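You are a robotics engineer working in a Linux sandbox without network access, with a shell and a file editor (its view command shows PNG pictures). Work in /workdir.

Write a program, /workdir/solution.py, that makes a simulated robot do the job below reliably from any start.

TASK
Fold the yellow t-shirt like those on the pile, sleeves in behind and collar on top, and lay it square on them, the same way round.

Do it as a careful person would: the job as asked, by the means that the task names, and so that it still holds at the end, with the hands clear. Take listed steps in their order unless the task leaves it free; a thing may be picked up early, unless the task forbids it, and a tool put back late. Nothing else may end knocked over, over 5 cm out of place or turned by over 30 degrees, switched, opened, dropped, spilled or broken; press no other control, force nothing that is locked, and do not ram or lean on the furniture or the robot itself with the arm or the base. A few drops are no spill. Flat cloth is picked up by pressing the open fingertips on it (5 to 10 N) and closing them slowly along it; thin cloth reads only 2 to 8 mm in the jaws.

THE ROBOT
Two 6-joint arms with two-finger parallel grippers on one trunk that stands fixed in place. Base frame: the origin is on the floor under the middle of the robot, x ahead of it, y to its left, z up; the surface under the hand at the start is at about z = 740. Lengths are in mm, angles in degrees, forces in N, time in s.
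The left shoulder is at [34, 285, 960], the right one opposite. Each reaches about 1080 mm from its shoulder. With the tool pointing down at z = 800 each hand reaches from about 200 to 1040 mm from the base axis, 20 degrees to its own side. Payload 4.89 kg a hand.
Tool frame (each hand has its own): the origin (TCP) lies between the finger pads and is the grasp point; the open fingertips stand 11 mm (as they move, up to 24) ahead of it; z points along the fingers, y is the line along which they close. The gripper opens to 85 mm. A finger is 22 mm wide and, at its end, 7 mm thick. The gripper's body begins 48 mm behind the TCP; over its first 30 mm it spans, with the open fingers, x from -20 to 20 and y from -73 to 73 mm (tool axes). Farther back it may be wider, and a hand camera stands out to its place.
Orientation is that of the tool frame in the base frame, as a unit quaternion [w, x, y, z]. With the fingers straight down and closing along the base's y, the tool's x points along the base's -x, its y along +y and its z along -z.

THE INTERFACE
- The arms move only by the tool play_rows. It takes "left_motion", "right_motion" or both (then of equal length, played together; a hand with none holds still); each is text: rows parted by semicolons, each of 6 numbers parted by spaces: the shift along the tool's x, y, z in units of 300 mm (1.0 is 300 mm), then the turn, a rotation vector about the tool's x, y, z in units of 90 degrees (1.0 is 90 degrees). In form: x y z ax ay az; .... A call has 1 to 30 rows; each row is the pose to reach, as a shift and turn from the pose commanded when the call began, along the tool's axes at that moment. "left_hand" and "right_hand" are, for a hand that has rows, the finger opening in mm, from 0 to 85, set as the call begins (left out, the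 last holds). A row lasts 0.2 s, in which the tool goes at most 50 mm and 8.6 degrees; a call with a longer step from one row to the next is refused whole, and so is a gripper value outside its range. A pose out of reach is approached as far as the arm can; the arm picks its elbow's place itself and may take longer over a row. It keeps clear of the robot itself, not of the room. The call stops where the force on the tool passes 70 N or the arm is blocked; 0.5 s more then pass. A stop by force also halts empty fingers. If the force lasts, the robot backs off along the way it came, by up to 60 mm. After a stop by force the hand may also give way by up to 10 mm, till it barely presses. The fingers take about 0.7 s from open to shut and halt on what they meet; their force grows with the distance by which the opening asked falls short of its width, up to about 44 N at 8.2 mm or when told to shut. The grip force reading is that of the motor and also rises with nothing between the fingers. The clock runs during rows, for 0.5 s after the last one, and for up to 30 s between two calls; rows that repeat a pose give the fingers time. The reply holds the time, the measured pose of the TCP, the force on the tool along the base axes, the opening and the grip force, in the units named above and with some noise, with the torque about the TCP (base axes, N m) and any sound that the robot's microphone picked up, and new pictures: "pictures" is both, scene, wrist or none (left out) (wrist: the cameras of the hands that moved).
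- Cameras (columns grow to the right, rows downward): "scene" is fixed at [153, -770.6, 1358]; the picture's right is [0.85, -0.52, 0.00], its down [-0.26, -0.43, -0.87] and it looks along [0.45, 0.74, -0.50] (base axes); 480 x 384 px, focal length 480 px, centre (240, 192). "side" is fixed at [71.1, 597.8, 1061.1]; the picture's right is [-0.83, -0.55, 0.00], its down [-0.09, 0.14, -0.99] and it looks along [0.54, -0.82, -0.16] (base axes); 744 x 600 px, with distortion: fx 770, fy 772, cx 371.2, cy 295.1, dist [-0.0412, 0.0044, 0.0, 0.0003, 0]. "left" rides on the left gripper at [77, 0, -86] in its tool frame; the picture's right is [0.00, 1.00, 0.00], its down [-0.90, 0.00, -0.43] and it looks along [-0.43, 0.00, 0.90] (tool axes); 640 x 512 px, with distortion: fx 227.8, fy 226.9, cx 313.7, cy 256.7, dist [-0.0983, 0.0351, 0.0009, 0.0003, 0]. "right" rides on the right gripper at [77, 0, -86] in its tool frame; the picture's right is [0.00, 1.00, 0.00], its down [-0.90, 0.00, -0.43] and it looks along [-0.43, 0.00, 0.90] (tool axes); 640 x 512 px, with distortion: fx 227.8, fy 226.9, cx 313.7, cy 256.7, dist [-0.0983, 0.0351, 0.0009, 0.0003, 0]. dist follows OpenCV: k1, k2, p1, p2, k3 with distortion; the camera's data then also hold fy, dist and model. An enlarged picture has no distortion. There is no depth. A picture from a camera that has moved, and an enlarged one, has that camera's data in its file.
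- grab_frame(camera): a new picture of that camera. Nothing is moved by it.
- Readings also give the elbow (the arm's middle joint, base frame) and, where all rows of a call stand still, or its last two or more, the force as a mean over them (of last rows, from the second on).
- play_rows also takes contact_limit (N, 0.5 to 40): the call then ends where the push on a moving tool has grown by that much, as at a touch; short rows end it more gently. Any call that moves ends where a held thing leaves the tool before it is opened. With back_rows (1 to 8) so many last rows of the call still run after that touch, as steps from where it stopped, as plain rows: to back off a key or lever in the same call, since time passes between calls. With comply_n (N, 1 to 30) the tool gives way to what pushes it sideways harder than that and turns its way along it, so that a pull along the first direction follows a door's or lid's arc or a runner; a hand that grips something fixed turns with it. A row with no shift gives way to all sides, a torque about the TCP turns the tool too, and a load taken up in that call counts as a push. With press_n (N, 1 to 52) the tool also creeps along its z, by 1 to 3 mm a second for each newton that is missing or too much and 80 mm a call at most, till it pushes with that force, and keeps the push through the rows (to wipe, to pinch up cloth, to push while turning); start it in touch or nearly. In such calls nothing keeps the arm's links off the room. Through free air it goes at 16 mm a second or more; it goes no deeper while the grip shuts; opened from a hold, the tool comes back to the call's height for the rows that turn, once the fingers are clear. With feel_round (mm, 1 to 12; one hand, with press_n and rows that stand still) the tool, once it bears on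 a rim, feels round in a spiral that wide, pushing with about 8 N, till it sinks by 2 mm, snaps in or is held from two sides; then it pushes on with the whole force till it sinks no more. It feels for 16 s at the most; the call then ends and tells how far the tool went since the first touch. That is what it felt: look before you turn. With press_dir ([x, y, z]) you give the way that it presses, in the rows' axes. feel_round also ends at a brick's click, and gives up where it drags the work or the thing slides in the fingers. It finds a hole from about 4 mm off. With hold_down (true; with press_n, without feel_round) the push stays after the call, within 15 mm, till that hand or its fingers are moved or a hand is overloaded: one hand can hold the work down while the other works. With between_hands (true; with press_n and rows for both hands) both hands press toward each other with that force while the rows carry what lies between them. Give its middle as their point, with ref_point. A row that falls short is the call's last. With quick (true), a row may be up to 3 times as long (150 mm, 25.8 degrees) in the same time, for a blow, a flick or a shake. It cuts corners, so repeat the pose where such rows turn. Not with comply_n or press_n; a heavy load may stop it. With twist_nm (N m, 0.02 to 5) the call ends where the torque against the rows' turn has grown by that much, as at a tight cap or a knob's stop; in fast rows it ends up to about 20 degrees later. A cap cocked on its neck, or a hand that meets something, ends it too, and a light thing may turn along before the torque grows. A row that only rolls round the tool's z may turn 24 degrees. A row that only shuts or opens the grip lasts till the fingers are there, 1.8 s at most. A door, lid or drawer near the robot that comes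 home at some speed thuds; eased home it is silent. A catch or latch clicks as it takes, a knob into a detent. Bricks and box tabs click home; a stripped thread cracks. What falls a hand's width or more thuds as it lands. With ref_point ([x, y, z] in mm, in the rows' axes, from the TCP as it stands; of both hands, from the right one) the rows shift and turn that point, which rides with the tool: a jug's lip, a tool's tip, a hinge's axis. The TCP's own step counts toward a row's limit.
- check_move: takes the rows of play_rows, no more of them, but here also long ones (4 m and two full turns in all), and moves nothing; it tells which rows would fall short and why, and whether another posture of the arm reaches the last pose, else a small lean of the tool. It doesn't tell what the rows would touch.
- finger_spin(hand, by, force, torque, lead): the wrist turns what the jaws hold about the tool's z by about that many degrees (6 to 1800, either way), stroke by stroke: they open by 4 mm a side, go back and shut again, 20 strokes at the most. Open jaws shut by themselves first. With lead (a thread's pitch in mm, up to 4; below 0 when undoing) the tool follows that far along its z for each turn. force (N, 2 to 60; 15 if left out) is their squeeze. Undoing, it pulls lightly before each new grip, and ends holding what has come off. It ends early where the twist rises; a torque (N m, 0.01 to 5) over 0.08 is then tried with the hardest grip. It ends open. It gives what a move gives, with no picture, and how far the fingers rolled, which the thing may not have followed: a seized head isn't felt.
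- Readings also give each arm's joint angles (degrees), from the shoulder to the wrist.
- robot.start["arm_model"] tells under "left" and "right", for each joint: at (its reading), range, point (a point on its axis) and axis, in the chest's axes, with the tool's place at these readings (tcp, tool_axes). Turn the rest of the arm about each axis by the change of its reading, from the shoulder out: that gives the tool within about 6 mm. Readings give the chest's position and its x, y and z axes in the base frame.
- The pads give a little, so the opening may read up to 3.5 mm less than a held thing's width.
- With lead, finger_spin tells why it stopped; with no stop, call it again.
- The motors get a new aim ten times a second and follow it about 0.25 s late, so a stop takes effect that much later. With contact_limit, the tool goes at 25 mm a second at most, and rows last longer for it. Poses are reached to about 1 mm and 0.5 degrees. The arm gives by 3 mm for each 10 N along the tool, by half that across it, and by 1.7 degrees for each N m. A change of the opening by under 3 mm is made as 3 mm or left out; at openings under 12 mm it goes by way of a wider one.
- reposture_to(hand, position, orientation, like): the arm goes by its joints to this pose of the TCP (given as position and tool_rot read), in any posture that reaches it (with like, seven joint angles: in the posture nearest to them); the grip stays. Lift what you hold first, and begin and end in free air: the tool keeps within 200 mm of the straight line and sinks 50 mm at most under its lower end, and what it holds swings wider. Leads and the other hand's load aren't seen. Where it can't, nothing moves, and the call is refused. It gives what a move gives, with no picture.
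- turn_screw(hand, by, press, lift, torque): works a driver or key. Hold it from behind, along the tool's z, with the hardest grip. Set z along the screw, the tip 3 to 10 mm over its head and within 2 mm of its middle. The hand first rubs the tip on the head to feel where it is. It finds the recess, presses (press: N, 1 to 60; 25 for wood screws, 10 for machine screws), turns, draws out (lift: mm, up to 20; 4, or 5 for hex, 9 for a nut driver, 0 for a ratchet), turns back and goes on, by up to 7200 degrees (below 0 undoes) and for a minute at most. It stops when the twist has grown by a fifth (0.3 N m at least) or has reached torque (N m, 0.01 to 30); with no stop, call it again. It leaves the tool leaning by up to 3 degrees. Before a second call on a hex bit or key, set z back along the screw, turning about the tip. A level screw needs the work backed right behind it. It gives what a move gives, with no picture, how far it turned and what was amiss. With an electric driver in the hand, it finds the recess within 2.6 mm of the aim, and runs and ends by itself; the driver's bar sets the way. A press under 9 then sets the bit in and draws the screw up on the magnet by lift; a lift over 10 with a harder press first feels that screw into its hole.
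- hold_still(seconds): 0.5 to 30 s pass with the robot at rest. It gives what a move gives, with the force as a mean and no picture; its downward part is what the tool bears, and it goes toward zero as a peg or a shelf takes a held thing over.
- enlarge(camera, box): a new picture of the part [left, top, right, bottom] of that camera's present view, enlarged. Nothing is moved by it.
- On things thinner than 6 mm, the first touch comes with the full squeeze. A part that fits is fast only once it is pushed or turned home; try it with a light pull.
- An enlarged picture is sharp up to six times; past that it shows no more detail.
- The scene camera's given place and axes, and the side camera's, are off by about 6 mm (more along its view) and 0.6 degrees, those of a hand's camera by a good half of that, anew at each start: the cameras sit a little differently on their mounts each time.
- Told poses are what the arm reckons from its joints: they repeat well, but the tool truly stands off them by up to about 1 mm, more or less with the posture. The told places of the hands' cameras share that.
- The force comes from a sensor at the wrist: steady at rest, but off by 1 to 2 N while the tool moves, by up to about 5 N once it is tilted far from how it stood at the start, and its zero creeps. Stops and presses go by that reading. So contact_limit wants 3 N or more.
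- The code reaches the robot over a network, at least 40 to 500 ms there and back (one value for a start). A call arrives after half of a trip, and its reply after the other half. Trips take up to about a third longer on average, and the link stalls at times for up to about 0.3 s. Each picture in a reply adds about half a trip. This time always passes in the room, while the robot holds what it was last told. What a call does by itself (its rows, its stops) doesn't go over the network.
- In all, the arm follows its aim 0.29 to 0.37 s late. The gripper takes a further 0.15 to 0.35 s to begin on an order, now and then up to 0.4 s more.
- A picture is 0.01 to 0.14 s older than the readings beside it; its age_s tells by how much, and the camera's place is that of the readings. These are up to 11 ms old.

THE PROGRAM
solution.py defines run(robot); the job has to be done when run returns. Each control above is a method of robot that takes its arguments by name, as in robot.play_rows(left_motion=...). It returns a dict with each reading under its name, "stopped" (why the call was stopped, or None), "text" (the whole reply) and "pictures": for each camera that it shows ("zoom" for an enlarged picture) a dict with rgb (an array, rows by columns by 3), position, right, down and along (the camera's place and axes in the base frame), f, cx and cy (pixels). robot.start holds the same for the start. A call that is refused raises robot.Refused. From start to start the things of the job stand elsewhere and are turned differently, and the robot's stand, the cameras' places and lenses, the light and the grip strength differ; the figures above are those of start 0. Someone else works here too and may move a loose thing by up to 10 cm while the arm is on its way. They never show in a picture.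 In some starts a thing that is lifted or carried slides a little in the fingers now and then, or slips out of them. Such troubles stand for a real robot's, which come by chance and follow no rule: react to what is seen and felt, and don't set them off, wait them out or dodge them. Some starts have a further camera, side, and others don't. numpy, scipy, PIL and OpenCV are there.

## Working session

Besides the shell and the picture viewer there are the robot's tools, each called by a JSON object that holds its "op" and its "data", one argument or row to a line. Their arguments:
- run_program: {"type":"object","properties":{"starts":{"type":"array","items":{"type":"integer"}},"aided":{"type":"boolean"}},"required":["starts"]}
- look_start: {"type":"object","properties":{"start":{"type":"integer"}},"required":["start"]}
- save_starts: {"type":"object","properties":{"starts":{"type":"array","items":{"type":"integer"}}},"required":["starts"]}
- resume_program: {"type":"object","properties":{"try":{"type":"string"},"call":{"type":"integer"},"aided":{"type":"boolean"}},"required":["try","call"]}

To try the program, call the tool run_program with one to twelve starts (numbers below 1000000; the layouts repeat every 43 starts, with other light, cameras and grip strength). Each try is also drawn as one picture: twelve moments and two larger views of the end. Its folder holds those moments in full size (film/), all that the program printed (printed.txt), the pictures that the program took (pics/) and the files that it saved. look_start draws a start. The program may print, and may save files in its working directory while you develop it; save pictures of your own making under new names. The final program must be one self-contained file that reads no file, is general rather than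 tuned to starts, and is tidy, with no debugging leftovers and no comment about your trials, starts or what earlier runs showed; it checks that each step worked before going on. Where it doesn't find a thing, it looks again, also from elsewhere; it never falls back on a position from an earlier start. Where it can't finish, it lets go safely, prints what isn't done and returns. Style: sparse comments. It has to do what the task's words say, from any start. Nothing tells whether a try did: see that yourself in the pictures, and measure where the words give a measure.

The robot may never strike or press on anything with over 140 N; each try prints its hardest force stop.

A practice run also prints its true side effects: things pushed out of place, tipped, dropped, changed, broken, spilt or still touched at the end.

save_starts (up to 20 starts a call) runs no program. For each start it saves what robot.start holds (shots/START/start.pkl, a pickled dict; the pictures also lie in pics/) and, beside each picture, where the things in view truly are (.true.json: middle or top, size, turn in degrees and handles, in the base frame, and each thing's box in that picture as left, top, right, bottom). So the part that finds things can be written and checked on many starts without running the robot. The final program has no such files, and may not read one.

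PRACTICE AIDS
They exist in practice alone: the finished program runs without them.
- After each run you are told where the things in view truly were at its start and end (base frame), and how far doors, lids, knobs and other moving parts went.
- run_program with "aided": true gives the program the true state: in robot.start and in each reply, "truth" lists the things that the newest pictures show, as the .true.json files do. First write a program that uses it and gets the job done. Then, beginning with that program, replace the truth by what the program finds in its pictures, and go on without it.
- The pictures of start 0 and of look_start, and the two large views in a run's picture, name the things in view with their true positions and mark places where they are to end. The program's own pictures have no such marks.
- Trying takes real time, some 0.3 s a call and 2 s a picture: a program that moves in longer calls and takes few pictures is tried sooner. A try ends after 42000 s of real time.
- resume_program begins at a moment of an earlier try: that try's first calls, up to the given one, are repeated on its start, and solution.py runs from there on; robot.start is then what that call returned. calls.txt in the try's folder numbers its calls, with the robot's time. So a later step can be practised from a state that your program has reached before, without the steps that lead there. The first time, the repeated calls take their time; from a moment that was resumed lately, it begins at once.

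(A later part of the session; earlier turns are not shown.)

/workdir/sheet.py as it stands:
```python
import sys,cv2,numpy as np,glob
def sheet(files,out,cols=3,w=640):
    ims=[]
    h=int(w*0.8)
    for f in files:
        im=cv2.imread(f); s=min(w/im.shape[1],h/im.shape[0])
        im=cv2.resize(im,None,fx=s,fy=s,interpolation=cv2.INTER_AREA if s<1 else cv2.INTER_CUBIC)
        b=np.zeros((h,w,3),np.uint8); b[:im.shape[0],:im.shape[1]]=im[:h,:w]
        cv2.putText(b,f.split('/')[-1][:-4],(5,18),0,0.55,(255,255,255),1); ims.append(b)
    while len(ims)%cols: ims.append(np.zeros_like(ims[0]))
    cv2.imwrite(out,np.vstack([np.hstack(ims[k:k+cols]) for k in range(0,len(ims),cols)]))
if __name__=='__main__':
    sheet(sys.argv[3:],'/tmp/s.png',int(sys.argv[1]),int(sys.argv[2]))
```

```bash
cd /workdir/dev && sed -n 420,1000p main.py
```

```text
        """Looks down on the shirt, and again from over its middle if it lies elsewhere."""
        place = Frame(place.origin, np.clip(wrap(place.yaw, 180), -35, 35))
        lookouts = list(LOOKOUTS)
        for _ in range(8):
            rims = TopView(self.look_from(place, height), View.yellow, place.origin, TABLE + level).rims()
            if rims:
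                u, v = place.local(rims[0])
                middle = place((u.min() + u.max()) / 2, (v.min() + v.max()) / 2)
                if abs(place.local(middle)[0]) < 25 and abs(place.local(middle)[1]) < 110:
                    return rims[0]
                place = Frame(middle, place.yaw)
            elif lookouts:
                place, height = Frame(lookouts.pop(0), 0), 400
        raise Trouble('the yellow t-shirt is not to be seen')

    def see_shirt(self, straight):
        self.shirt = Outline(self.yellow_rim(self.shirt.middle, 400, 4), self.shirt.axes.yaw, straight)
        return self.shirt

    def see_pack(self, expected):
        rim = self.yellow_rim(expected, 280, 11)
        yaw = expected.yaw + wrap(cv2.minAreaRect(rim.astype(np.float32))[2] - expected.yaw, 90)
        self.shirt = Outline(rim, yaw)
        self.check_pack()

    def find_shirt(self):
        place = Frame(LOOKOUTS[0], 0)
        for _ in range(3):
            rim = self.yellow_rim(place, 420, 3)
            place = Frame(centroid(rim), collar_heading(rim))
            if abs(place.yaw) > 60:
                raise Trouble('the t-shirt does not lie with its hem toward the robot')
            mounts = calibrate(self.views() + self.look_from(place, 190, 110, 80) + self.look_from(place, 330, 190, -40))
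            if mounts:
                self.mounts = mounts
                break
        self.flat = self.shirt = Outline(self.yellow_rim(place, 400, 3), place.yaw, 0.5)

    def pile_rim(self, view, near, z, radius):
        """The nearest patch of another colour that has the size and shape of a folded t-shirt."""
        rims = [rim for rim in TopView([view], View.other_colours, near, z, radius).rims(0.1 * area(self.flat.rim))
                if 0.8 * area(cv2.convexHull(rim.astype(np.float32))) < area(rim) < 0.5 * area(self.flat.rim)]
        return min(rims, key=lambda rim: np.linalg.norm(centroid(rim) - near), default=None)

    def look_down(self, place, z):
        """One hand's view from straight over a place, with the other hand out of the way."""
        hand = nearer_hand(place.origin)
        aside = (550, place.origin[1] - SIDE[hand] * 400)
        self.travel({hand: (at(place(50, 0), z), down(place.yaw)), OTHER[hand]: (at(aside, z), down(0))},
                    grip=OPEN, pictures='wrist')
        return self.views([hand])[0]

    def find_pile(self):
        known = [self.pile.middle.origin] if self.pile else []
        for lookout in (None,) + LOOKOUTS:
            if lookout:
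                self.look_from(Frame(lookout, 0), 400)
            rims = [self.pile_rim(view, self.flat.middle.origin, TABLE + 30, 750) for view in self.views()]
            places = sorted((centroid(rim) for rim in rims if rim is not None),
                            key=lambda place: np.linalg.norm(place - self.flat.middle.origin))
            for place in known + places:
                if self.measure_pile(place):
                    return
            known = []
        raise Trouble('the pile is not to be seen')

    def measure_pile(self, place):
        """Crosses the sight lines to the top garment from beside and from above for its height."""
        beside = self.look_down(Frame(place - (0, np.sign(place[1]) * 200), 0), TABLE + 340)
        first = self.pile_rim(beside, place, TABLE + 30, 350)
        if first is None:
            return False
        place = centroid(first)
        above = self.look_down(Frame(place, 0), TABLE + 280)
        second = self.pile_rim(above, place, TABLE + 30, 350)
        if second is None or abs(area(first) / area(second) - 1) > 0.2:
            return False
        rays = [at(centroid(rim), TABLE + 30) - view.origin for rim, view in ((first, beside), (second, above))]
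        reach, miss = np.linalg.lstsq(np.column_stack([rays[0], -rays[1]]), above.origin - beside.origin, rcond=None)[:2]
        level = above.origin[2] + reach[1] * rays[1][2]
        rim = self.pile_rim(above, place, level, 350)
        if rim is None or miss.sum() > 8 ** 2 or not TABLE < level < TABLE + 150:
            return False
        self.pile, self.pile_top = Outline(rim, collar_heading(rim)), level + THICKNESS / 2
        if abs(self.pile.axes.yaw) > 60:
            raise Trouble('the collars on the pile do not point away from the robot')
        return True

    def pile_has_moved(self, view):
        where = self.pile.middle.origin, self.pile_top - THICKNESS / 2, 160
        pile, shirt = TopView([view], View.other_colours, *where), TopView([view], View.yellow, *where)
        return pile.behind(shirt).differs_from(self.pile.rim, 12)

    def shirt_has_moved(self, hands, level, radius, by):
        return any(TopView([view], View.yellow, self.arms.pose(view.hand)[0], TABLE + level, radius)
                   .differs_from(self.shirt.rim, by) for view in self.views(hands))

    # handling cloth

    def pinch(self, grips, gap, level):
        """Closes the fingers on the cloth; False, with the hands raised, if it has moved or is missed."""
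        arms, hands = self.arms, list(grips)
        arms.move({h: [(at((tip[0], arms.pose(h)[0][1]), TABLE + 220), r), (tip + 60 * UP, r), (tip, r)]
                   for h, (tip, r) in grips.items()}, grip=gap, pictures='wrist')
        if not self.shirt_has_moved(hands, level, 100, 10):
            arms.press(hands, 8.0)
            arms.stay(hands, 3, grip=0, press_n=8.0)
            if arms.holding() == set(hands):
                return True
            arms.stay(hands, grip=gap)
        arms.shift(hands, [60 * UP])
        return False

    def carry(self, paths, step, **options):
        """Moves the hands with what they hold; False if it slips out of one."""
        held = self.arms.holding()
        try:
            self.arms.move(paths, step, **options)
        except Stopped:
            if self.arms.holding() == held:
                raise
        return self.arms.holding() == held

    def progress(self, paths):
        """The number of the pose on their paths that the hands are nearest to."""
        return int(np.argmin(np.sum([[np.linalg.norm(tip - self.arms.pose(h)[0]) for tip, _ in path]
                                     for h, path in paths.items()], axis=0)))

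    def lay(self, paths, way, step, stroke=35):
        """Carries on to the end of the paths, opens a little and strokes the held edge flat."""
        hands = list(paths)
        while self.arms.holding():
            if self.carry({h: path[self.progress(paths):] for h, path in paths.items()}, step):
                self.arms.stay(hands, grip=25)
                self.arms.shift(hands, [at(5 * way, 4), at(stroke * way, 4), at(1.2 * stroke * way, 50)], step=15)
                return

    def fold_over(self, arcs, way, step):
        """Lays the held edge over, or back where it was if it slips before the top of the arc."""
        back = {h: arc[::-1] + [(self.arms.pose(h)[0] + 5 * UP, self.arms.pose(h)[1])] for h, arc in arcs.items()}
        if self.carry(arcs, step) or self.progress(arcs) > 1.3 * self.progress(back):
            self.lay(arcs, way, step)
        else:
            self.lay(back, -way, step)

    def spin(self, target, force=5.0):
        """Presses the open fingers on the middle of the pack and slides it round; False if it has moved."""
        arms, source = self.arms, self.shirt.middle
        hand = nearer_hand(source.origin)
        angle = wrap(target.yaw - source.yaw)
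        yaw = wrap(source.yaw, 180) - (90 * np.sign(angle) if abs(angle) > 60 else 0)
        aside = at((550, source.origin[1] - SIDE[hand] * 380), TABLE + 260)
        self.travel({hand: (at(source.origin, TABLE + 70), down(yaw)), OTHER[hand]: (aside, down(0))},
                    grip=OPEN, pictures='wrist')
        if self.shirt_has_moved([hand], 11, 150, 20):
            return False
        arms.move({hand: [(at(source.origin, TABLE + 2), down(yaw))]}, step=25)
        arms.stay([hand], 4, press_n=force)
        for shares in ((0.25, 0.5), (0.75, 1.0)):
            z = arms.pose(hand)[0][2]
            arms.move({hand: [(at(source.toward(target, s).origin, z), down(yaw + s * angle))
                              for s in shares]}, step=12, press_n=force)
        arms.shift([hand], [80 * UP])
        return True

    # the steps

    def fold_sides(self):
        for side in (-1, 1):
            for attempt in range(5):
                axes, edges = self.lying_out(side)
                if not edges:
                    break
                if attempt == 4:
                    raise Trouble('a side does not stay folded in')
                self.fold_side(side, axes, edges)
                self.see_shirt(0.5)

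    def lying_out(self, side):
        """The shirt's axes, and for hem and sleeve, if not folded in yet: (edge, outward, bite, crease)."""
        shirt, half = self.shirt, self.pile.width / 2
        hem = shirt.end.origin
        for s in (-1, 1):
            if s * (shirt.corner[s] - shirt.neck) @ shirt.end.v > self.flat.end_width / 2 - 25:
                hem = shirt.corner[s] - s * shirt.end.v * self.flat.end_width / 2
        axes = Frame(hem, heading(shirt.neck - hem))
        u, v = axes.local(shirt.rim)
        sleeve_hand = 'left' if side > 0 else 'right'
        edges = {}
        out = (side * v)[abs(u - 28) < 8].max()
        if out > half + 20:
            edges[OTHER[sleeve_hand]] = (axes(28, side * out), side * axes.v, 22, half + HEM[0], HEM[1])
        tip = shirt.rim[np.argmax(np.where(u > shirt.length / 2, side * v + 0.25 * u, -np.inf))]
        if side * axes.local(tip)[1] > half + 25:
            near = shirt.rim[np.linalg.norm(shirt.rim - tip, axis=1) < 60]
            edges[sleeve_hand] = (tip, unit(tip - centroid(near)), 30, half + SLEEVE[0] - 1.5 * side, SLEEVE[1])
        return axes, edges

    def fold_side(self, side, axes, edges, gap=34):
        drag = gap / 2 - 2      # the closing fingers draw the whole shirt outward
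        grips, arcs = {}, {}
        for hand, (edge, outward, bite, crease, ahead) in edges.items():
            sleeve = SIDE[hand] == side
            skew = wrap(heading(outward) - axes.yaw - side * 90)
            spot = edge - (bite - gap / 2) * outward
            grips[hand] = (at(spot, TABLE + 6), down(axes.yaw + skew))
            radius = side * axes.local(edge - bite * outward)[1] - crease
            landing = 14 if sleeve and side > 0 else 10
            arcs[hand] = [(at(axes(axes.local(spot)[0] + ahead * (1 - np.cos(t)) / 2, side * (crease + drag + radius * np.cos(t))),
                              TABLE + 2 + 0.9 * radius * np.sin(t) + landing * t / np.pi),
                           down(axes.yaw + skew * np.cos(t))) for t in np.linspace(0, np.pi, 13)[1:]]
        if self.pinch(grips, gap, 3):
            self.fold_over(arcs, -side * axes.v, 25)

    def fold_hem(self, gap=32, bite=24):
        for _ in range(4):
            strip = self.shirt = Outline(self.shirt.rim, self.shirt.axes.yaw)
            if strip.overhang() > 30 or strip.length < 0.9 * self.flat.length:
                raise Trouble('the folded sides do not make a straight strip')
            axes, half = strip.axes, strip.end_width / 2 - 17
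            crease = strip.length / 2 - 9
            radius, drag = crease - bite, gap / 2 - 2
            grips = {h: (at(axes(bite - gap / 2, SIDE[h] * half), TABLE + 10), abreast(h, axes.yaw, 4, 8)) for h in HANDS}
            arcs = {h: [(at(axes(crease - drag - radius * np.cos(t) - 10 * t / np.pi, SIDE[h] * (half + 3 * min(t, 1))),
                            TABLE + 3 + 0.9 * radius * np.sin(t) + 18 * t / np.pi),
                         abreast(h, axes.yaw, 4, -25 * t / np.pi)) for t in np.linspace(0, np.pi, 19)[1:]] for h in HANDS}
            if self.pinch(grips, gap, 5):
                self.fold_over(arcs, axes.u, 30)
            if self.see_shirt(0.8).length < 0.7 * self.flat.length:
                return self.check_pack()
        raise Trouble('the hem does not stay folded up')

    def check_pack(self):
        pack, pile = self.shirt, self.pile
        if max(abs(pack.length - pile.length), abs(pack.width - pile.width), pack.overhang()) > 35:
            raise Trouble('the folded t-shirt is not the shape of those on the pile')

    def turn_round(self):
        """Turns the pack, where the table is known to be free, till its fold points as the pile's collars do."""
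        target = Frame(self.flat.middle.origin, self.pile.axes.yaw + 180)
        for _ in range(4):
            if abs(wrap(self.shirt.axes.yaw - target.yaw)) < 20:
                return
            self.see_pack(target if self.spin(target) else self.shirt.middle)
        raise Trouble('the folded t-shirt does not turn')

    def lean(self, hand):
        return 4.0 if hand == nearer_hand(self.pile.middle.origin) else 15.0

    def carrying(self, stations, half):
        """The hands' paths for the fold to pass the stations, each (axes, z).

        Near the trunk the wrists lean away from it, clear of the shoulders."""
        far = OTHER[nearer_hand(self.pile.middle.origin)]
        paths = {h: [] for h in HANDS}
        for axes, z in stations:
            room = min(axes(0, SIDE[far] * half)[0] - 390, axes(0, -SIDE[far] * half)[0] - 330)
            for pitch in np.arange(np.clip(room / 3, -42, 0), -43, -1):
                poses = {h: (at(axes(-0.22 * pitch, SIDE[h] * half), z), abreast(h, axes.yaw, self.lean(h), pitch))
                         for h in HANDS}
                leaned = self.arms.within_reach(far, *poses[far])
                if leaned is None or (poses[far][0] - WRIST * leaned[:, 2])[0] > 405:
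                    break
            for hand in HANDS:
                paths[hand].append(poses[hand])
        return paths

    def laying(self, pack, half):
        """Stations that trail the hanging pack over the pile from its collar end and set the fold down last."""
        askew = wrap(pack.end.yaw - heading(pack.neck - pack.end.origin))
        axes = Frame(self.pile.axes.origin, self.pile.axes.yaw - 0.7 * askew)
        last = 23 + (self.pile.length - pack.length) / 2
        for short in range(0, 100, 3):      # if the far hand can't get there, the near one goes a little ahead
            first, twist = pack.length + 12 - short, -SIDE[nearer_hand(axes.origin)] * min(short / 2.5, 11)
            over = (Frame(axes(first, 0), axes.yaw + twist), self.pile_top + pack.length)
            if all(self.arms.within_reach(h, *path[0], most=45 + min(short // 3, 10)) is not None
                   for h, path in self.carrying([over], half).items()):
                break
        return [over] + [(Frame(axes(first + s * (last - first), 0), axes.yaw + (1 - s) * twist),
                          self.pile_top + 16 + (pack.length - 55) * (1 - s ** 1.4) ** 0.85) for s in np.linspace(0, 1, 13)]

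    def lift_onto_pile(self, gap=48, bite=30):
        """False, with the pack on the table, if the hold fails or the pile has moved."""
        pack = self.shirt
        fold, half = Frame(pack.end.origin, wrap(pack.end.yaw + 180)), pack.end_width / 2 - 21
        grips = {h: (at(fold(gap / 2 - bite, SIDE[h] * (half - 3)), TABLE + 16 + 0.2 * self.lean(h)),
                     abreast(h, fold.yaw, self.lean(h), -15)) for h in HANDS}
        rise = [(Frame(fold(-10 - 0.65 * pack.length * (1 - np.cos(t)), 0), fold.yaw),
                 TABLE + 8 + (pack.length - 35) * np.sin(t)) for t in np.linspace(0, np.pi / 2, 10)]
        (goal, high), *descent = self.laying(pack, half)
        across = [(rise[-1][0].toward(goal, s), high) for s in np.linspace(0, 1, 13)]
        there, onto = self.carrying(rise[1:] + across, half), self.carrying(descent, half)
        if not self.pinch(grips, gap, 11):
            return False
        if self.carry(there, 26, pictures='wrist') and not self.pile_has_moved(*self.views([nearer_hand(goal.origin)])):
            self.lay(onto, -self.pile.axes.u, 22, 25)
            return True
        self.lay(self.carrying((rise + across)[::-1], half), fold.u, 22, 25)
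        return False

    def stack(self):
        for attempt in range(4):
            if self.pile_has_moved(self.look_down(self.pile.middle, TABLE + 280)):
                self.find_pile()
            if attempt:
                self.see_pack(self.shirt.middle)
            self.turn_round()
            if self.lift_onto_pile():
                return
        raise Trouble('the fingers get no lasting hold on the fold')

    def check_stack(self):
        middle = self.pile.middle
        view = self.look_down(middle, self.pile_top + 250)
        rims = TopView([view], View.yellow, middle.origin, self.pile_top + 12).rims()
        if not rims:
            raise Trouble('the t-shirt is not on the pile')
        self.shirt = Outline(rims[0], middle.yaw)
        edges = [[extreme(middle.local(garment.rim), axis=1) for extreme in (np.min, np.max)]
                 for garment in (self.shirt, self.pile)]
        uncovered = TopView([view], View.other_colours, middle.origin, self.pile_top, 160).mask
        if abs(np.subtract(*edges)).max() > 25 or cv2.erode(uncovered, patch(25)).any():
            raise Trouble('its edges are more than 25 mm from those of the pile')
        if self.shirt.overhang() > 15:
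            raise Trouble('a part of it sticks out')

    def let_go(self):
        """Sets down what is still held and takes the hands clear."""
        arms, hands = self.arms, self.arms.holding()
        if hands:
            with suppress(Trouble):
                drop = min(arms.pose(h)[0][2] for h in hands) - TABLE - 25
                arms.shift(hands, [-max(drop, 0) * UP], step=20, contact_limit=6)
            with suppress(Trouble):
                arms.stay(hands, grip=40)
        self.back_off()


def run(robot):
    job = Job(robot)
    steps = [('finding the t-shirt', job.find_shirt), ('finding the pile', job.find_pile),
             ('folding the sides in', job.fold_sides), ('folding the hem up', job.fold_hem),
             ('laying it on the pile', job.stack), ('getting it square on the pile', job.check_stack)]
    for number, (_, step) in enumerate(steps):
        try:
            step()
        except (Trouble, robot.Refused) as why:
            with suppress(robot.Refused):
                job.let_go()
            print('Not done: %s (%s).' % (', '.join(name for name, _ in steps[number:]), why))
            return
```

```bash
cd /workdir/dev && cat dbg.py inj.py x14.py ed.py; cat ../rep.sh; cat tab.py; ls ../runs | tail -30
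```

```text
# ======== development only
import time, pickle, traceback
T0 = time.time(); NPIC = [0]; TRUTH = {}
KEY = {(496,-127):0,(561,61):1,(594,-41):2,(551,34):3,(546,-40):4,(684,58):5,(674,49):6,(669,-69):7,(576,52):8,(540,-65):9,(533,-178):10,(522,-49):11,(549,24):12,(524,-53):13,(598,34):14,(698,112):15,(566,-70):16,(502,41):17,(621,43):18,(536,-22):19,(593,-4):20,(600,-8):21,(625,218):22,(553,45):23,(667,120):24,(584,30):25,(588,-32):26,(625,42):27,(625,-3):28,(603,-46):29}
def note(reply):
    for t in reply.get('truth') or []: TRUTH[t['name'].split()[-2]] = t
def layout():
    c = TRUTH['yellow']['centre']
    return KEY[min(KEY, key=lambda q: np.hypot(q[0] - c[0], q[1] - c[1]))]
def log(A, tag):
    r = A.reply
    print(tag, 't=%.1f' % r['clock'], r['stopped'] or '', *['| %s p=%s F=%s o=%s g=%s tilt=%d' % (h[0], np.round(A.pose(h)[0]).astype(int).tolist(), np.round(r[h + '_contact_force']).astype(int).tolist(), r[h + '_opening'], r[h + '_grasp_force'], np.degrees(np.arccos(min(1, -A.pose(h)[1][2, 2])))) for h in HANDS])
_play = Arms.play
def play(self, rows, grip=None, **o):
    try: _play(self, rows, grip, **o)
    finally:
        note(self.reply)
        log(self, '  ' + '/'.join(f.name for f in traceback.extract_stack()[-4:-1] if f.name not in ('move', 'stay', 'run')))
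Arms.play = play
def save(tag, rgb):
    NPIC[0] += 1
    cv2.imwrite('d%02d_%s.jpg' % (NPIC[0], tag), np.ascontiguousarray(rgb[:, :, ::-1]), [1, 92])
def ortho(job, hand, tag, F, z, r=280, rims=()):
    view = job.views([hand])[0]
    U, V = np.meshgrid(np.arange(r, -r, -1.), np.arange(r, -r, -1.), indexing='ij')
    P = F.origin + U[..., None] * F.u + V[..., None] * F.v
    im = cv2.remap(np.ascontiguousarray(job.arms.reply['pictures'][hand]['rgb']), view.pixels(np.dstack([P, np.full_like(U, z)])).astype('f4'), None, cv2.INTER_CUBIC)
    for rim, col in zip(rims, ((255, 0, 0), (255, 255, 255))):
        u, v = F.local(rim[::3]); ok = (abs(u) < r - 1) & (abs(v) < r - 1)
        im[np.round(r - u[ok]).astype(int), np.round(r - v[ok]).astype(int)] = col
    save(tag, im)
def loc(F, p):
    return np.round(np.stack(F.local(np.array(p, float)), -1)).astype(int).tolist()
def show(tag, o, F=None):
    print(tag, 'origin', o.axes.origin.round(1), 'yaw %.1f endyaw %.1f L %.1f W %.1f endW %.1f over %.1f neck' % (o.axes.yaw, wrap(o.end.yaw - o.axes.yaw), o.length, o.width, o.end_width, o.overhang()), loc(o.axes, o.neck), 'real %d' % (time.time() - T0))
    sh = TRUTH.get('yellow'); F = F or o.axes
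    if sh: print('   TRUE', tag, 'corners', loc(F, sh['corners']), 'own', loc(F, sh['own_corners']), [int(c[2]) for c in sh['own_corners']], 'neck', loc(F, sh['neck']), 'top', sh['top_z'], sh['lies_open'])
def zoom(job, tag, F, u0, u1, w, z0, z1, camera='side'):
    cam = job.arms.robot.start['pictures'].get(camera)
    if cam is None: return
    d = np.array([at(F(a, b), z) for a in (u0, u1) for b in (-w, w) for z in (z0, z1)]) - cam['position']
    a, b = cam['cx'] + cam['f'] * (d @ cam['right']) / (d @ cam['along']), cam['cy'] + cam['f'] * (d @ cam['down']) / (d @ cam['along'])
    h, w = cam['rgb'].shape[:2]
    try: save(tag, job.arms.robot.enlarge(camera=camera, box=[int(max(0, a.min())), int(max(0, b.min())), int(min(w, a.max())), int(min(h, b.max()))])['pictures']['zoom']['rgb'])
    except Exception as e: print('zoom failed')
def after(name, extra):
    old = getattr(Job, name)
    def new(self, *a, **k):
        try: return old(self, *a, **k)
        finally: extra(self)
    setattr(Job, name, new)
def seen(job):
    show('SEEN', job.shirt); ortho(job, 'right', 'seen', Frame(job.shirt.middle.origin, wrap(job.shirt.middle.yaw, 180)), 746, 280, [job.shirt.rim])
def piled(job):
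    p = job.pile
    print('PILE', p.middle.origin.round(1), 'yaw %.1f L %.1f W %.1f top %.1f' % (p.axes.yaw, p.length, p.width, job.pile_top), *(['ERR', loc(Frame(TRUTH['blue']['centre'], p.axes.yaw), p.middle.origin), round(p.axes.yaw - TRUTH['blue']['yaw'] - 90, 1)] if 'blue' in TRUTH else []))
def stacked(job):
    print('OFFSET', loc(job.pile.middle, job.shirt.middle.origin), round(job.shirt.axes.yaw - job.pile.axes.yaw, 1))
    show('END', job.shirt, Frame(TRUTH['blue']['centre'], TRUTH['blue']['yaw'] + 90) if 'blue' in TRUTH else None)
    ortho(job, 'right', 'end', job.pile.middle, job.pile_top + 12, 170, [job.shirt.rim, job.pile.rim])
after('find_shirt', lambda j: (print('MOUNTS', {h: m.round(2).tolist() for h, m in j.mounts.items()}), seen(j)))
after('see_shirt', seen); after('see_pack', seen); after('find_pile', piled); after('check_stack', stacked)
def oblique(job, tag):
    o = job.pile.middle
    job.travel({'right': (at(o(50, 0), 1030), down(0)), 'left': (at(o.origin + [40, 340], 850), turn([1, 0, 0], -50) @ down(-90))}, grip=OPEN)
    save(tag, job.arms.robot.enlarge(camera='left', box=[180, 160, 450, 330])['pictures']['zoom']['rgb'][::-1, ::-1])
_differs = TopView.differs_from
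def differs(self, rim, by=10):
    worst = max([b for b in range(3, 60, 3) if _differs(self, rim, b)], default=0)
    print('   DIFF %s %d of %d' % (traceback.extract_stack()[-3].name, worst, by))
    return _differs(self, rim, by)
TopView.differs_from = differs
def slip_in(context, hand, share, nth=0):
    """Lets the cloth out of one hand part of the way along a carry."""
    _move, count = Arms.move, [0]
    def move(self, paths, step=45.0, **o):
        names = [f.name for f in traceback.extract_stack()]
        if context in names and names[-2] == 'carry' and 'lay' not in names:
            count[0] += 1
            if count[0] == nth + 1:
                _move(self, {h: p[:int(share * len(p))] for h, p in paths.items()}, step)
                self.stay([hand], 2, grip=30); self.stay([hand], 2, grip=0)
                print('INJECTED slip', context, hand, self.holding())
                raise Stopped('injected')
        return _move(self, paths, step, **o)
    Arms.move = move
def before(name, extra):
    old, count = getattr(Job, name), [0]
    def new(self, *a, **k):
        count[0] += 1
        if count[0] == 1: print('INJECTED before', name); extra(self)
        return old(self, *a, **k)
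    setattr(Job, name, new)
def moved(which, by, straight=0.8):
    def f(job):
        o = getattr(job, which); setattr(job, which, Outline(o.rim + by, o.axes.yaw, straight))
    return f
V = {'B': ((2, 3), (7, -10)), 'E': ((0, 4), (6.5, -16)), 'F': ((-2, 7), (6.5, -14))}
VAR = {0: 'E', 26: 'F', 21: 'F', 13: 'E', 9: 'B', 19: 'E', 3: 'F', 1: 'B', 2: 'E', 6: 'B', 8: 'F', 12: 'E'}
INJ = {1: lambda: before('lift_onto_pile', moved('pile', (30, -30))), 2: lambda: slip_in('lift_onto_pile', 'left', 0.6),
       6: lambda: slip_in('fold_side', 'right', 0.35), 8: lambda: slip_in('fold_hem', 'left', 0.4),
       12: lambda: (before('fold_sides', moved('shirt', (50, 40), 0.5)), before('fold_hem', moved('shirt', (20, -20))), before('turn_round', moved('shirt', (-40, 10))), before('stack', moved('pile', (0, 50))), before('lift_onto_pile', moved('shirt', (-25, 0))))}
after('check_stack', lambda j: oblique(j, 'obl'))
_run = run
def run(robot):
    global HEM, SLEEVE
    note(robot.start)
    HEM, SLEEVE = V[VAR.get(layout(), 'E')]
    print('VARIANT', layout(), HEM, SLEEVE)
    INJ.get(layout(), lambda: 0)()
    try: _run(robot)
    except Exception: print('FAILED', traceback.format_exc()[-900:])
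    print(' ' * 3000)
s=open('/workdir/dev/main.py').read()
def rep(a,b):
    global s
    assert s.count(a)==1,(s.count(a),a)
    s=s.replace(a,b)
def between(a,b,new):
    global s
    i=s.index(a); j=s.index(b,i) if b else len(s)
    s=s[:i]+new+s[j:]
def done(): open('/workdir/dev/main.py','w').write(s)
#!/bin/bash
# rep.sh RUN starts...
R=$1; shift; F=""
for k in "$@"; do P=runs/${R}_start$k/printed.txt; echo "== $k $(grep VARIANT $P) pinches $(grep -c 'DIFF <genexpr>' $P) diffs $(grep DIFF $P | awk '{printf "%s/%s ", $3, $5}')"
grep -E "Not done|FAILED|stopped|Error" $P | cut -c1-250
grep -E "^SEEN" $P | tail -3 | sed -E 's/origin \[[^]]*\]//; s/real.*//' ; grep -E "^END|TRUE END|OFFSET" $P | sed -E 's/origin \[[^]]*\]//; s/real.*//' | cut -c1-200
F="$F $(ls runs/${R}_start$k/d*_{seen,end}.jpg 2>/dev/null | sort | tail -1)"; done
python3 sheet.py 4 480 $F
import re,ast,sys,glob,numpy as np
def parse(l):
    m=re.search(r'corners (\[\[.*?\]\]) own (\[\[.*?\]\]) (\[.*?\]) neck (\[.*?\]) top (\S+)',l)
    c,o,z,n=[np.array(ast.literal_eval(g),float) for g in m.groups()[:4]]
    i=np.argsort(c[:,0]); f=c[i[:2]].mean(0); u=(n-f)/np.linalg.norm(n-f); v=np.array([-u[1],u[0]])
    T=lambda p:np.stack([(p-n)@u,(p-n)@v],-1)
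    o=T(o); c=T(c); h=o[:2][np.argsort(-o[:2,1])]; s=c[i[2:]]; s=s[np.argsort(-s[:,1])]
    return 'top %3d fold %3d sh %4d %4d hem u %3d %3d v %3d %3d mid %3d'%(np.linalg.norm(n-f),np.linalg.norm(c[i[0]]-c[i[1]]),s[0,1],s[1,1],h[0,0],h[1,0],h[0,1],h[1,1],h[:,1].mean())
for R in sys.argv[1:]:
  for f in sorted(glob.glob(f'/workdir/runs/{R}_start*/printed.txt')):
    t=open(f).read().splitlines()
    e=[l for l in t if 'TRUE END' in l]; s=[l for l in t if 'TRUE SEEN' in l]
    if not e: continue
    g=[l for l in t if ('stack/pinch' in l or 'lift_onto_pile/pinch' in l)][-1]
    print(f.split('/')[3].ljust(13),t[0][8:].ljust(20),parse(s[-1]),'=>',parse(e[0]),re.findall(r'o=(\S+) g=(\d+)',g))
010_start4
010_start5
010_start7
011_start43
011_start50
011_start53
011_start56
011_start59
011_start60
011_start61
011_start64
011_start65
011_start67
011_start69
011_start72
012_start69
013_start69
014_start69
015_start107
015_start112
015_start44
015_start45
015_start46
015_start49
015_start51
015_start52
015_start55
015_start62
015_start86
015_start99
```

```bash
cd /workdir && python3 dev/tab.py 011 015; ./rep.sh 015 86 112 107 99 52 62 46 49 55 44 45 51 | cut -c1-220
```

```text
011_start43   0 (3, 0) (8, -4)     top 205 fold 172 sh   89  -88 hem u -12  -8 v  30 -21 mid   4 => top 220 fold 168 sh   91  -98 hem u -30 -50 v  22 -74 mid -26 [('8.1', '22'), ('7.5', '23')]
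011_start50   7 (5, 4) (9, -18)    top 205 fold 185 sh   80  -88 hem u -20 -13 v  47 -30 mid   8 => top 221 fold 185 sh   99 -102 hem u -35 -38 v  46 -60 mid  -6 [('7.1', '27'), ('7.5', '27')]
011_start53   10 (3, 3) (8, -10)   top 208 fold 165 sh   81  -82 hem u  -7  -7 v  33 -47 mid  -7 => top 213 fold 161 sh   98  -89 hem u -29 -32 v  56 -48 mid   3 [('6.5', '31'), ('6.1', '30')]
011_start56   13 (3, 0) (8, -4)    top 209 fold 178 sh   95  -80 hem u  -2  -3 v  45 -20 mid  12 => top 215 fold 172 sh   81  -91 hem u -24 -25 v  41 -67 mid -13 [('5.3', '36'), ('6.0', '36')]
011_start59   16 (5, 0) (5, 0)     top 205 fold 179 sh   96  -70 hem u -15   0 v  40 -14 mid  13 => top 216 fold 171 sh   81 -107 hem u -20 -36 v  39 -67 mid -13 [('6.8', '22'), ('8.0', '22')]
011_start60   17 (5, 4) (9, -18)   top 211 fold 185 sh   87  -89 hem u -14 -13 v  30 -28 mid   0 => top 215 fold 185 sh  111  -90 hem u -28 -31 v  69 -40 mid  14 [('7.7', '21'), ('8.8', '21')]
011_start61   18 (3, 3) (8, -10)   top 208 fold 165 sh   90  -81 hem u  -7  -2 v  29 -39 mid  -4 => top 219 fold 162 sh   90  -98 hem u -27 -29 v  46 -48 mid   0 [('6.1', '39'), ('6.7', '39')]
011_start64   21 (5, 4) (9, -18)   top 203 fold 186 sh   89  -79 hem u -15  -6 v  25 -51 mid -12 => top 210 fold 192 sh   89  -98 hem u -29 -24 v  77 -53 mid  11 [('8.4', '18'), ('7.9', '25')]
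011_start65   22 (5, 0) (5, 0)     top 198 fold 173 sh   90  -71 hem u -10   4 v  36 -19 mid   8 => top 217 fold 172 sh   88  -97 hem u -13 -27 v  65 -48 mid   8 [('7.2', '25'), ('8.0', '13')]
011_start67   24 (5, 0) (5, 0)     top 204 fold 162 sh   91  -80 hem u  -5   2 v  24 -28 mid  -1 => top 215 fold 160 sh   90  -91 hem u -16 -24 v  33 -31 mid   1 [('6.8', '42'), ('6.8', '43')]
011_start69   26 (3, 0) (8, -4)    top 211 fold 166 sh   90  -82 hem u  -9  -8 v  28 -19 mid   4 => top 197 fold 163 sh   92  -87 hem u -37 -50 v  40 -37 mid   1 [('7.6', '25'), ('7.9', '25')]
011_start72   29 (3, 3) (8, -10)   top 201 fold 173 sh   88  -81 hem u  -7  -3 v  30 -21 mid   4 => top 213 fold 173 sh   91  -97 hem u -24 -24 v  33 -44 mid  -5 [('8.3', '20'), ('8.8', '20')]
015_start107  21 (-2, 7) (6.5, -14) top 211 fold 170 sh   71  -80 hem u -16 -22 v  19 -20 mid   0 => top 222 fold 171 sh   99  -87 hem u -52 -34 v  53 -50 mid   1 [('6.5', '33'), ('6.5', '33')]
015_start112  26 (-2, 7) (6.5, -14) top 208 fold 166 sh   76  -85 hem u  -7 -10 v  16 -16 mid   0 => top 216 fold 162 sh   90  -86 hem u -43 -26 v  36 -33 mid   1 [('6.0', '38'), ('7.2', '37')]
015_start44   1 (2, 3) (7, -10)    top 157 fold 166 sh   99 -102 hem u  25  27 v  44 -50 mid  -2 => top 182 fold 162 sh   98  -94 hem u -18  -4 v  96 -41 mid  27 [('5.5', '36'), ('8.5', '36')]
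015_start45   2 (0, 4) (6.5, -16)  top  75 fold 164 sh    8 -132 hem u 115  32 v  12  -6 mid   2 => top 106 fold 177 sh  198  196 hem u  64  10 v 138  -1 mid  68 [('2.4', '41'), ('2.4', '41')]
015_start46   3 (-2, 7) (6.5, -14) top 211 fold 174 sh   85  -79 hem u -15 -14 v  25  -8 mid   8 => top 222 fold 177 sh   99  -97 hem u -36 -41 v  39 -46 mid  -3 [('6.0', '36'), ('6.8', '36')]
015_start49   6 (2, 3) (7, -10)    top 209 fold 178 sh   81  -90 hem u  -6 -12 v  24 -41 mid  -8 => top 216 fold 175 sh  101  -88 hem u -31 -30 v  82 -43 mid  19 [('6.4', '32'), ('6.1', '32')]
015_start52   9 (2, 3) (7, -10)    top 201 fold 172 sh   82  -89 hem u  -2  -3 v  23 -18 mid   2 => top 218 fold 163 sh   98  -90 hem u -23 -28 v  40 -34 mid   3 [('7.8', '26'), ('6.7', '26')]
015_start55   12 (0, 4) (6.5, -16) top 206 fold 163 sh   80  -86 hem u  -1  -2 v  21 -22 mid   0 => top 221 fold 165 sh   97  -91 hem u -30 -24 v  79 -30 mid  24 [('7.2', '22'), ('7.6', '22')]
015_start62   19 (0, 4) (6.5, -16) top 210 fold 171 sh   78  -80 hem u -35 -16 v  56 -21 mid  17 => top 223 fold 172 sh   91  -82 hem u -45 -30 v  46 -49 mid  -1 [('6.9', '26'), ('6.4', '25')]
015_start86   0 (0, 4) (6.5, -16)  top 210 fold 173 sh   84  -81 hem u -12  -9 v  30 -18 mid   6 => top 212 fold 171 sh   92  -98 hem u -31 -26 v  31 -58 mid -13 [('8.4', '23'), ('7.1', '22')]
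015_start99   13 (0, 4) (6.5, -16) top 206 fold 179 sh   88  -81 hem u  -4   0 v  35 -24 mid   5 => top 213 fold 176 sh   91  -80 hem u -17 -19 v  46 -39 mid   3 [('6.4', '29'), ('7.2', '29')]
== 86 VARIANT 0 (0, 4) (6.5, -16) pinches 0 diffs 0/10 3/10 0/10 3/10 0/10 0/10 0/12 6/20 3/10 0/10 3/12 
SEEN  yaw -3.4 endyaw 0.4 L 439.3 W 179.6 endW 174.3 over 3.0 neck [439, -3] 
SEEN  yaw -4.2 endyaw 1.5 L 224.1 W 175.9 endW 175.9 over 2.0 neck [224, -3] 
SEEN  yaw 142.4 endyaw 1.8 L 227.1 W 176.7 endW 177.5 over 4.0 neck [227, -3] 
OFFSET [1, 4] 1.2
END  yaw -29.7 endyaw -2.9 L 231.1 W 187.6 endW 171.8 over 6.3 neck [231, 0] 
   TRUE END corners [[-108, -85], [98, -89], [98, 102], [-107, 86]] own [[72, 40], [81, -50], [23, 40], [29, -31]] [792, 785, 798, 799] neck [105, 10] top 816.0 0.29
== 112 VARIANT 26 (-2, 7) (6.5, -14) pinches 0 diffs 0/10 0/10 0/10 0/10 0/10 0/10 0/12 3/20 3/10 0/10 3/12 
SEEN  yaw 1.9 endyaw -0.4 L 441.4 W 167.5 endW 161.9 over 5.4 neck [441, 2] 
SEEN  yaw 1.0 endyaw 1.7 L 221.3 W 167.3 endW 170.9 over 3.3 neck [221, -1] 
SEEN  yaw 148.7 endyaw -0.7 L 222.9 W 168.5 endW 171.3 over 3.3 neck [223, 0] 
OFFSET [-7, 0] -0.7
END  yaw -26.1 endyaw -0.4 L 231.6 W 178.7 endW 167.2 over 4.8 neck [232, -2] 
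   TRUE END corners [[-117, -82], [89, -93], [96, 84], [-121, 80]] own [[55, 31], [70, -40], [13, 49], [30, -45]] [793, 785, 794, 795] neck [97, -7] top 816.0 0.28
== 107 VARIANT 21 (-2, 7) (6.5, -14) pinches 0 diffs 0/10 3/10 0/10 0/10 0/10 0/10 0/12 6/20 3/10 0/10 3/12 
SEEN  yaw -15.6 endyaw 2.8 L 441.2 W 179.1 endW 167.8 over 6.7 neck [441, 1] 
SEEN  yaw -14.9 endyaw 1.5 L 228.8 W 170.6 endW 177.1 over 2.6 neck [229, 1] 
SEEN  yaw 173.1 endyaw 0.6 L 230.5 W 171.0 endW 178.3 over 3.5 neck [230, -1] 
OFFSET [1, 6] 1.9
END  yaw -8.4 endyaw 0.5 L 236.3 W 185.8 endW 174.1 over 5.2 neck [236, -2] 
   TRUE END corners [[-108, -87], [104, -83], [95, 104], [-120, 84]] own [[54, 57], [75, -46], [19, 56], [43, -32]] [786, 786, 796, 805] neck [108, 5] top 813.0 0.3
== 99 VARIANT 13 (0, 4) (6.5, -16) pinches 0 diffs 0/10 3/10 0/10 0/10 0/10 0/10 0/12 6/20 3/10 0/10 3/12 
SEEN  yaw -6.8 endyaw -0.3 L 441.4 W 180.3 endW 176.6 over 4.0 neck [441, -5] 
SEEN  yaw -8.2 endyaw 0.1 L 222.0 W 180.6 endW 187.6 over 2.9 neck [222, -5] 
SEEN  yaw 197.0 endyaw 0.6 L 224.8 W 179.1 endW 185.7 over 4.5 neck [225, -8] 
OFFSET [-5, -1] -0.6
END  yaw 14.8 endyaw -2.3 L 229.0 W 184.9 endW 179.5 over 3.1 neck [229, 3] 
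   TRUE END corners [[-111, 88], [-123, -88], [88, -88], [97, 84]] own [[80, 39], [75, -47], [3, 48], [20, -45]] [787, 796, 793, 798] neck [96, -8] top 812.0 0.29
== 52 VARIANT 9 (2, 3) (7, -10) pinches 0 diffs 0/10 3/10 3/10 3/10 0/10 0/10 0/12 6/20 3/10 0/10 3/12 
SEEN  yaw -9.0 endyaw 1.6 L 439.6 W 174.5 endW 166.0 over 5.4 neck [440, 1] 
SEEN  yaw -9.7 endyaw 3.5 L 218.8 W 177.7 endW 171.9 over 4.1 neck [219, 2] 
SEEN  yaw 147.8 endyaw 1.5 L 220.6 W 179.8 endW 177.2 over 3.8 neck [221, 0] 
OFFSET [0, 2] -2.2
END  yaw -28.4 endyaw -0.2 L 230.2 W 184.7 endW 176.5 over 3.5 neck [230, -9] 
   TRUE END corners [[-116, -81], [98, -93], [95, 96], [-110, 82]] own [[82, 38], [76, -37], [26, 48], [25, -40]] [791, 788, 793, 795] neck [105, -3] top 811.0 0.29
== 62 VARIANT 19 (0, 4) (6.5, -16) pinches 0 diffs 0/10 3/10 3/10 0/10 0/10 3/10 0/12 6/20 3/10 0/10 3/12 
SEEN  yaw -9.1 endyaw 2.0 L 442.4 W 179.0 endW 176.7 over 4.5 neck [442, -2] 
SEEN  yaw -9.3 endyaw 1.0 L 226.7 W 172.7 endW 176.6 over 2.6 neck [227, -2] 
SEEN  yaw 177.0 endyaw 0.9 L 227.1 W 172.3 endW 179.4 over 2.6 neck [227, -1] 
OFFSET [3, 3] -0.6
END  yaw -8.8 endyaw -0.6 L 239.0 W 183.2 endW 177.9 over 5.1 neck [239, -1] 
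   TRUE END corners [[-113, -84], [105, -84], [107, 90], [-112, 88]] own [[66, 45], [80, -51], [17, 58], [34, -43]] [792, 786, 794, 796] neck [111, -2] top 814.0 0.29
== 46 VARIANT 3 (-2, 7) (6.5, -14) pinches 0 diffs 0/10 0/10 0/10 3/10 0/10 0/10 0/12 3/20 3/10 0/10 3/12 
SEEN  yaw 10.7 endyaw -1.1 L 443.3 W 175.7 endW 162.5 over 3.5 neck [443, 0] 
SEEN  yaw 9.8 endyaw 1.5 L 225.9 W 173.2 endW 175.1 over 3.1 neck [226, -1] 
SEEN  yaw 146.9 endyaw 1.6 L 228.8 W 175.9 endW 180.4 over 3.1 neck [229, -2] 
OFFSET [3, -4] -1.4
END  yaw -29.0 endyaw -1.4 L 236.6 W 188.4 endW 176.1 over 4.8 neck [237, 5] 
   TRUE END corners [[-113, -88], [94, -103], [103, 94], [-108, 89]] own [[77, 35], [69, -51], [33, 39], [38, -46]] [785, 786, 794, 802] neck [112, -6] top 815.0 0.3
== 49 VARIANT 6 (2, 3) (7, -10) pinches 0 diffs 0/10 6/10 3/10 6/10 3/10 3/10 3/10 3/10 0/12 3/20 3/10 3/10 3/12 
SEEN  yaw 8.2 endyaw 2.1 L 434.1 W 178.2 endW 169.1 over 5.7 neck [434, 4] 
SEEN  yaw 8.3 endyaw 1.7 L 219.4 W 179.7 endW 177.4 over 2.8 neck [219, 4] 
SEEN  yaw 160.5 endyaw -1.1 L 221.5 W 181.0 endW 180.9 over 4.0 neck [221, 7] 
OFFSET [0, 4] 2.9
END  yaw -13.6 endyaw 1.4 L 229.4 W 190.6 endW 176.8 over 6.1 neck [229, -6] 
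   TRUE END corners [[-102, -90], [102, -89], [91, 101], [-119, 85]] own [[74, 82], [76, -44], [23, 44], [21, -22]] [786, 797, 786, 792] neck [106, 0] top 812.0 0.3
== 55 VARIANT 12 (0, 4) (6.5, -16) pinches 0 diffs 48/10 0/10 3/10 0/10 3/10 18/10 0/10 0/10 39/12 33/20 6/20 12/10 0/12 3/10 0/10 3/12 
SEEN  yaw 5.2 endyaw 0.2 L 217.8 W 177.1 endW 175.1 over 1.8 neck [218, -3] 
SEEN  yaw 156.2 endyaw 0.4 L 222.4 W 174.7 endW 174.1 over 2.7 neck [222, -3] 
SEEN  yaw 156.0 endyaw 0.8 L 223.7 W 175.5 endW 175.3 over 2.6 neck [224, -3] 
OFFSET [-2, 3] 2.4
END  yaw -17.3 endyaw -3.0 L 235.4 W 193.2 endW 169.3 over 6.8 neck [235, 2] 
   TRUE END corners [[-121, -78], [93, -95], [92, 94], [-116, 87]] own [[76, 77], [77, -34], [22, 46], [25, -47]] [785, 792, 792, 796] neck [103, -4] top 813.0 0.3
== 44 VARIANT 1 (2, 3) (7, -10) pinches 0 diffs 0/10 0/10 3/10 3/10 0/10 0/10 0/12 3/20 3/10 3/10 27/12 30/12 3/10 0/10 3/12 
Not done: getting it square on the pile (its edges are more than 25 mm from those of the pile).
SEEN  yaw 7.7 endyaw 1.2 L 217.7 W 171.1 endW 168.9 over 3.7 neck [218, 1] 
SEEN  yaw 159.9 endyaw -0.7 L 218.7 W 172.3 endW 170.9 over 2.5 neck [219, 3] 
SEEN  yaw 157.2 endyaw -2.5 L 188.4 W 181.4 endW 167.0 over 13.0 neck [188, 4] 
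OFFSET [-10, 3] 4.3
END  yaw -10.5 endyaw -4.9 L 198.8 W 193.1 endW 161.5 over 14.1 neck [199, -22] 
   TRUE END corners [[-110, -83], [73, -89], [57, 104], [-106, 79]] own [[51, 102], [71, -36], [14, 42], [13, -35]] [743, 783, 789, 794] neck [74, 6] top 822.0 0.25
== 45 VARIANT 2 (0, 4) (6.5, -16) pinches 0 diffs 0/10 3/10 0/10 3/10 3/10 0/10 0/12 3/20 3/10 3/10 0/12 9/10 3/10 3/12 
Not done: getting it square on the pile (its edges are more than 25 mm from those of the pile).
SEEN  yaw -14.5 endyaw 0.9 L 222.3 W 172.0 endW 176.4 over 3.5 neck [222, -2] 
SEEN  yaw 190.0 endyaw 0.8 L 225.0 W 172.6 endW 176.7 over 2.5 neck [225, -3] 
SEEN  yaw 171.2 endyaw -15.8 L 244.4 W 169.7 endW 153.5 over 25.1 neck [243, 39] 
OFFSET [-2, 33] 26.5
END  yaw 32.0 endyaw 9.3 L 256.8 W 170.5 endW 162.5 over 29.2 neck [253, 21] 
   TRUE END corners [[-150, -11], [9, -91], [93, 155], [40, 154]] own [[93, 97], [47, -46], [14, 45], [78, 141]] [755, 790, 805, 742] neck [36, -45] top 822.0 0.28
== 51 VARIANT 8 (-2, 7) (6.5, -14) pinches 0 diffs 0/10 0/10 0/10 3/10 3/10 0/10 
Not done: folding the hem up, laying it on the pile, getting it square on the pile (the folded sides do not make a straight strip).
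SEEN  yaw 5.3 endyaw 0.4 L 440.1 W 246.4 endW 237.5 over 93.1 neck [440, -35] 
SEEN  yaw 5.4 endyaw 0.6 L 437.9 W 176.6 endW 169.4 over 3.9 neck [438, -3] 
SEEN  yaw 11.2 endyaw -27.1 L 401.2 W 174.0 endW 157.3 over 30.2 neck [401, -3] 
```

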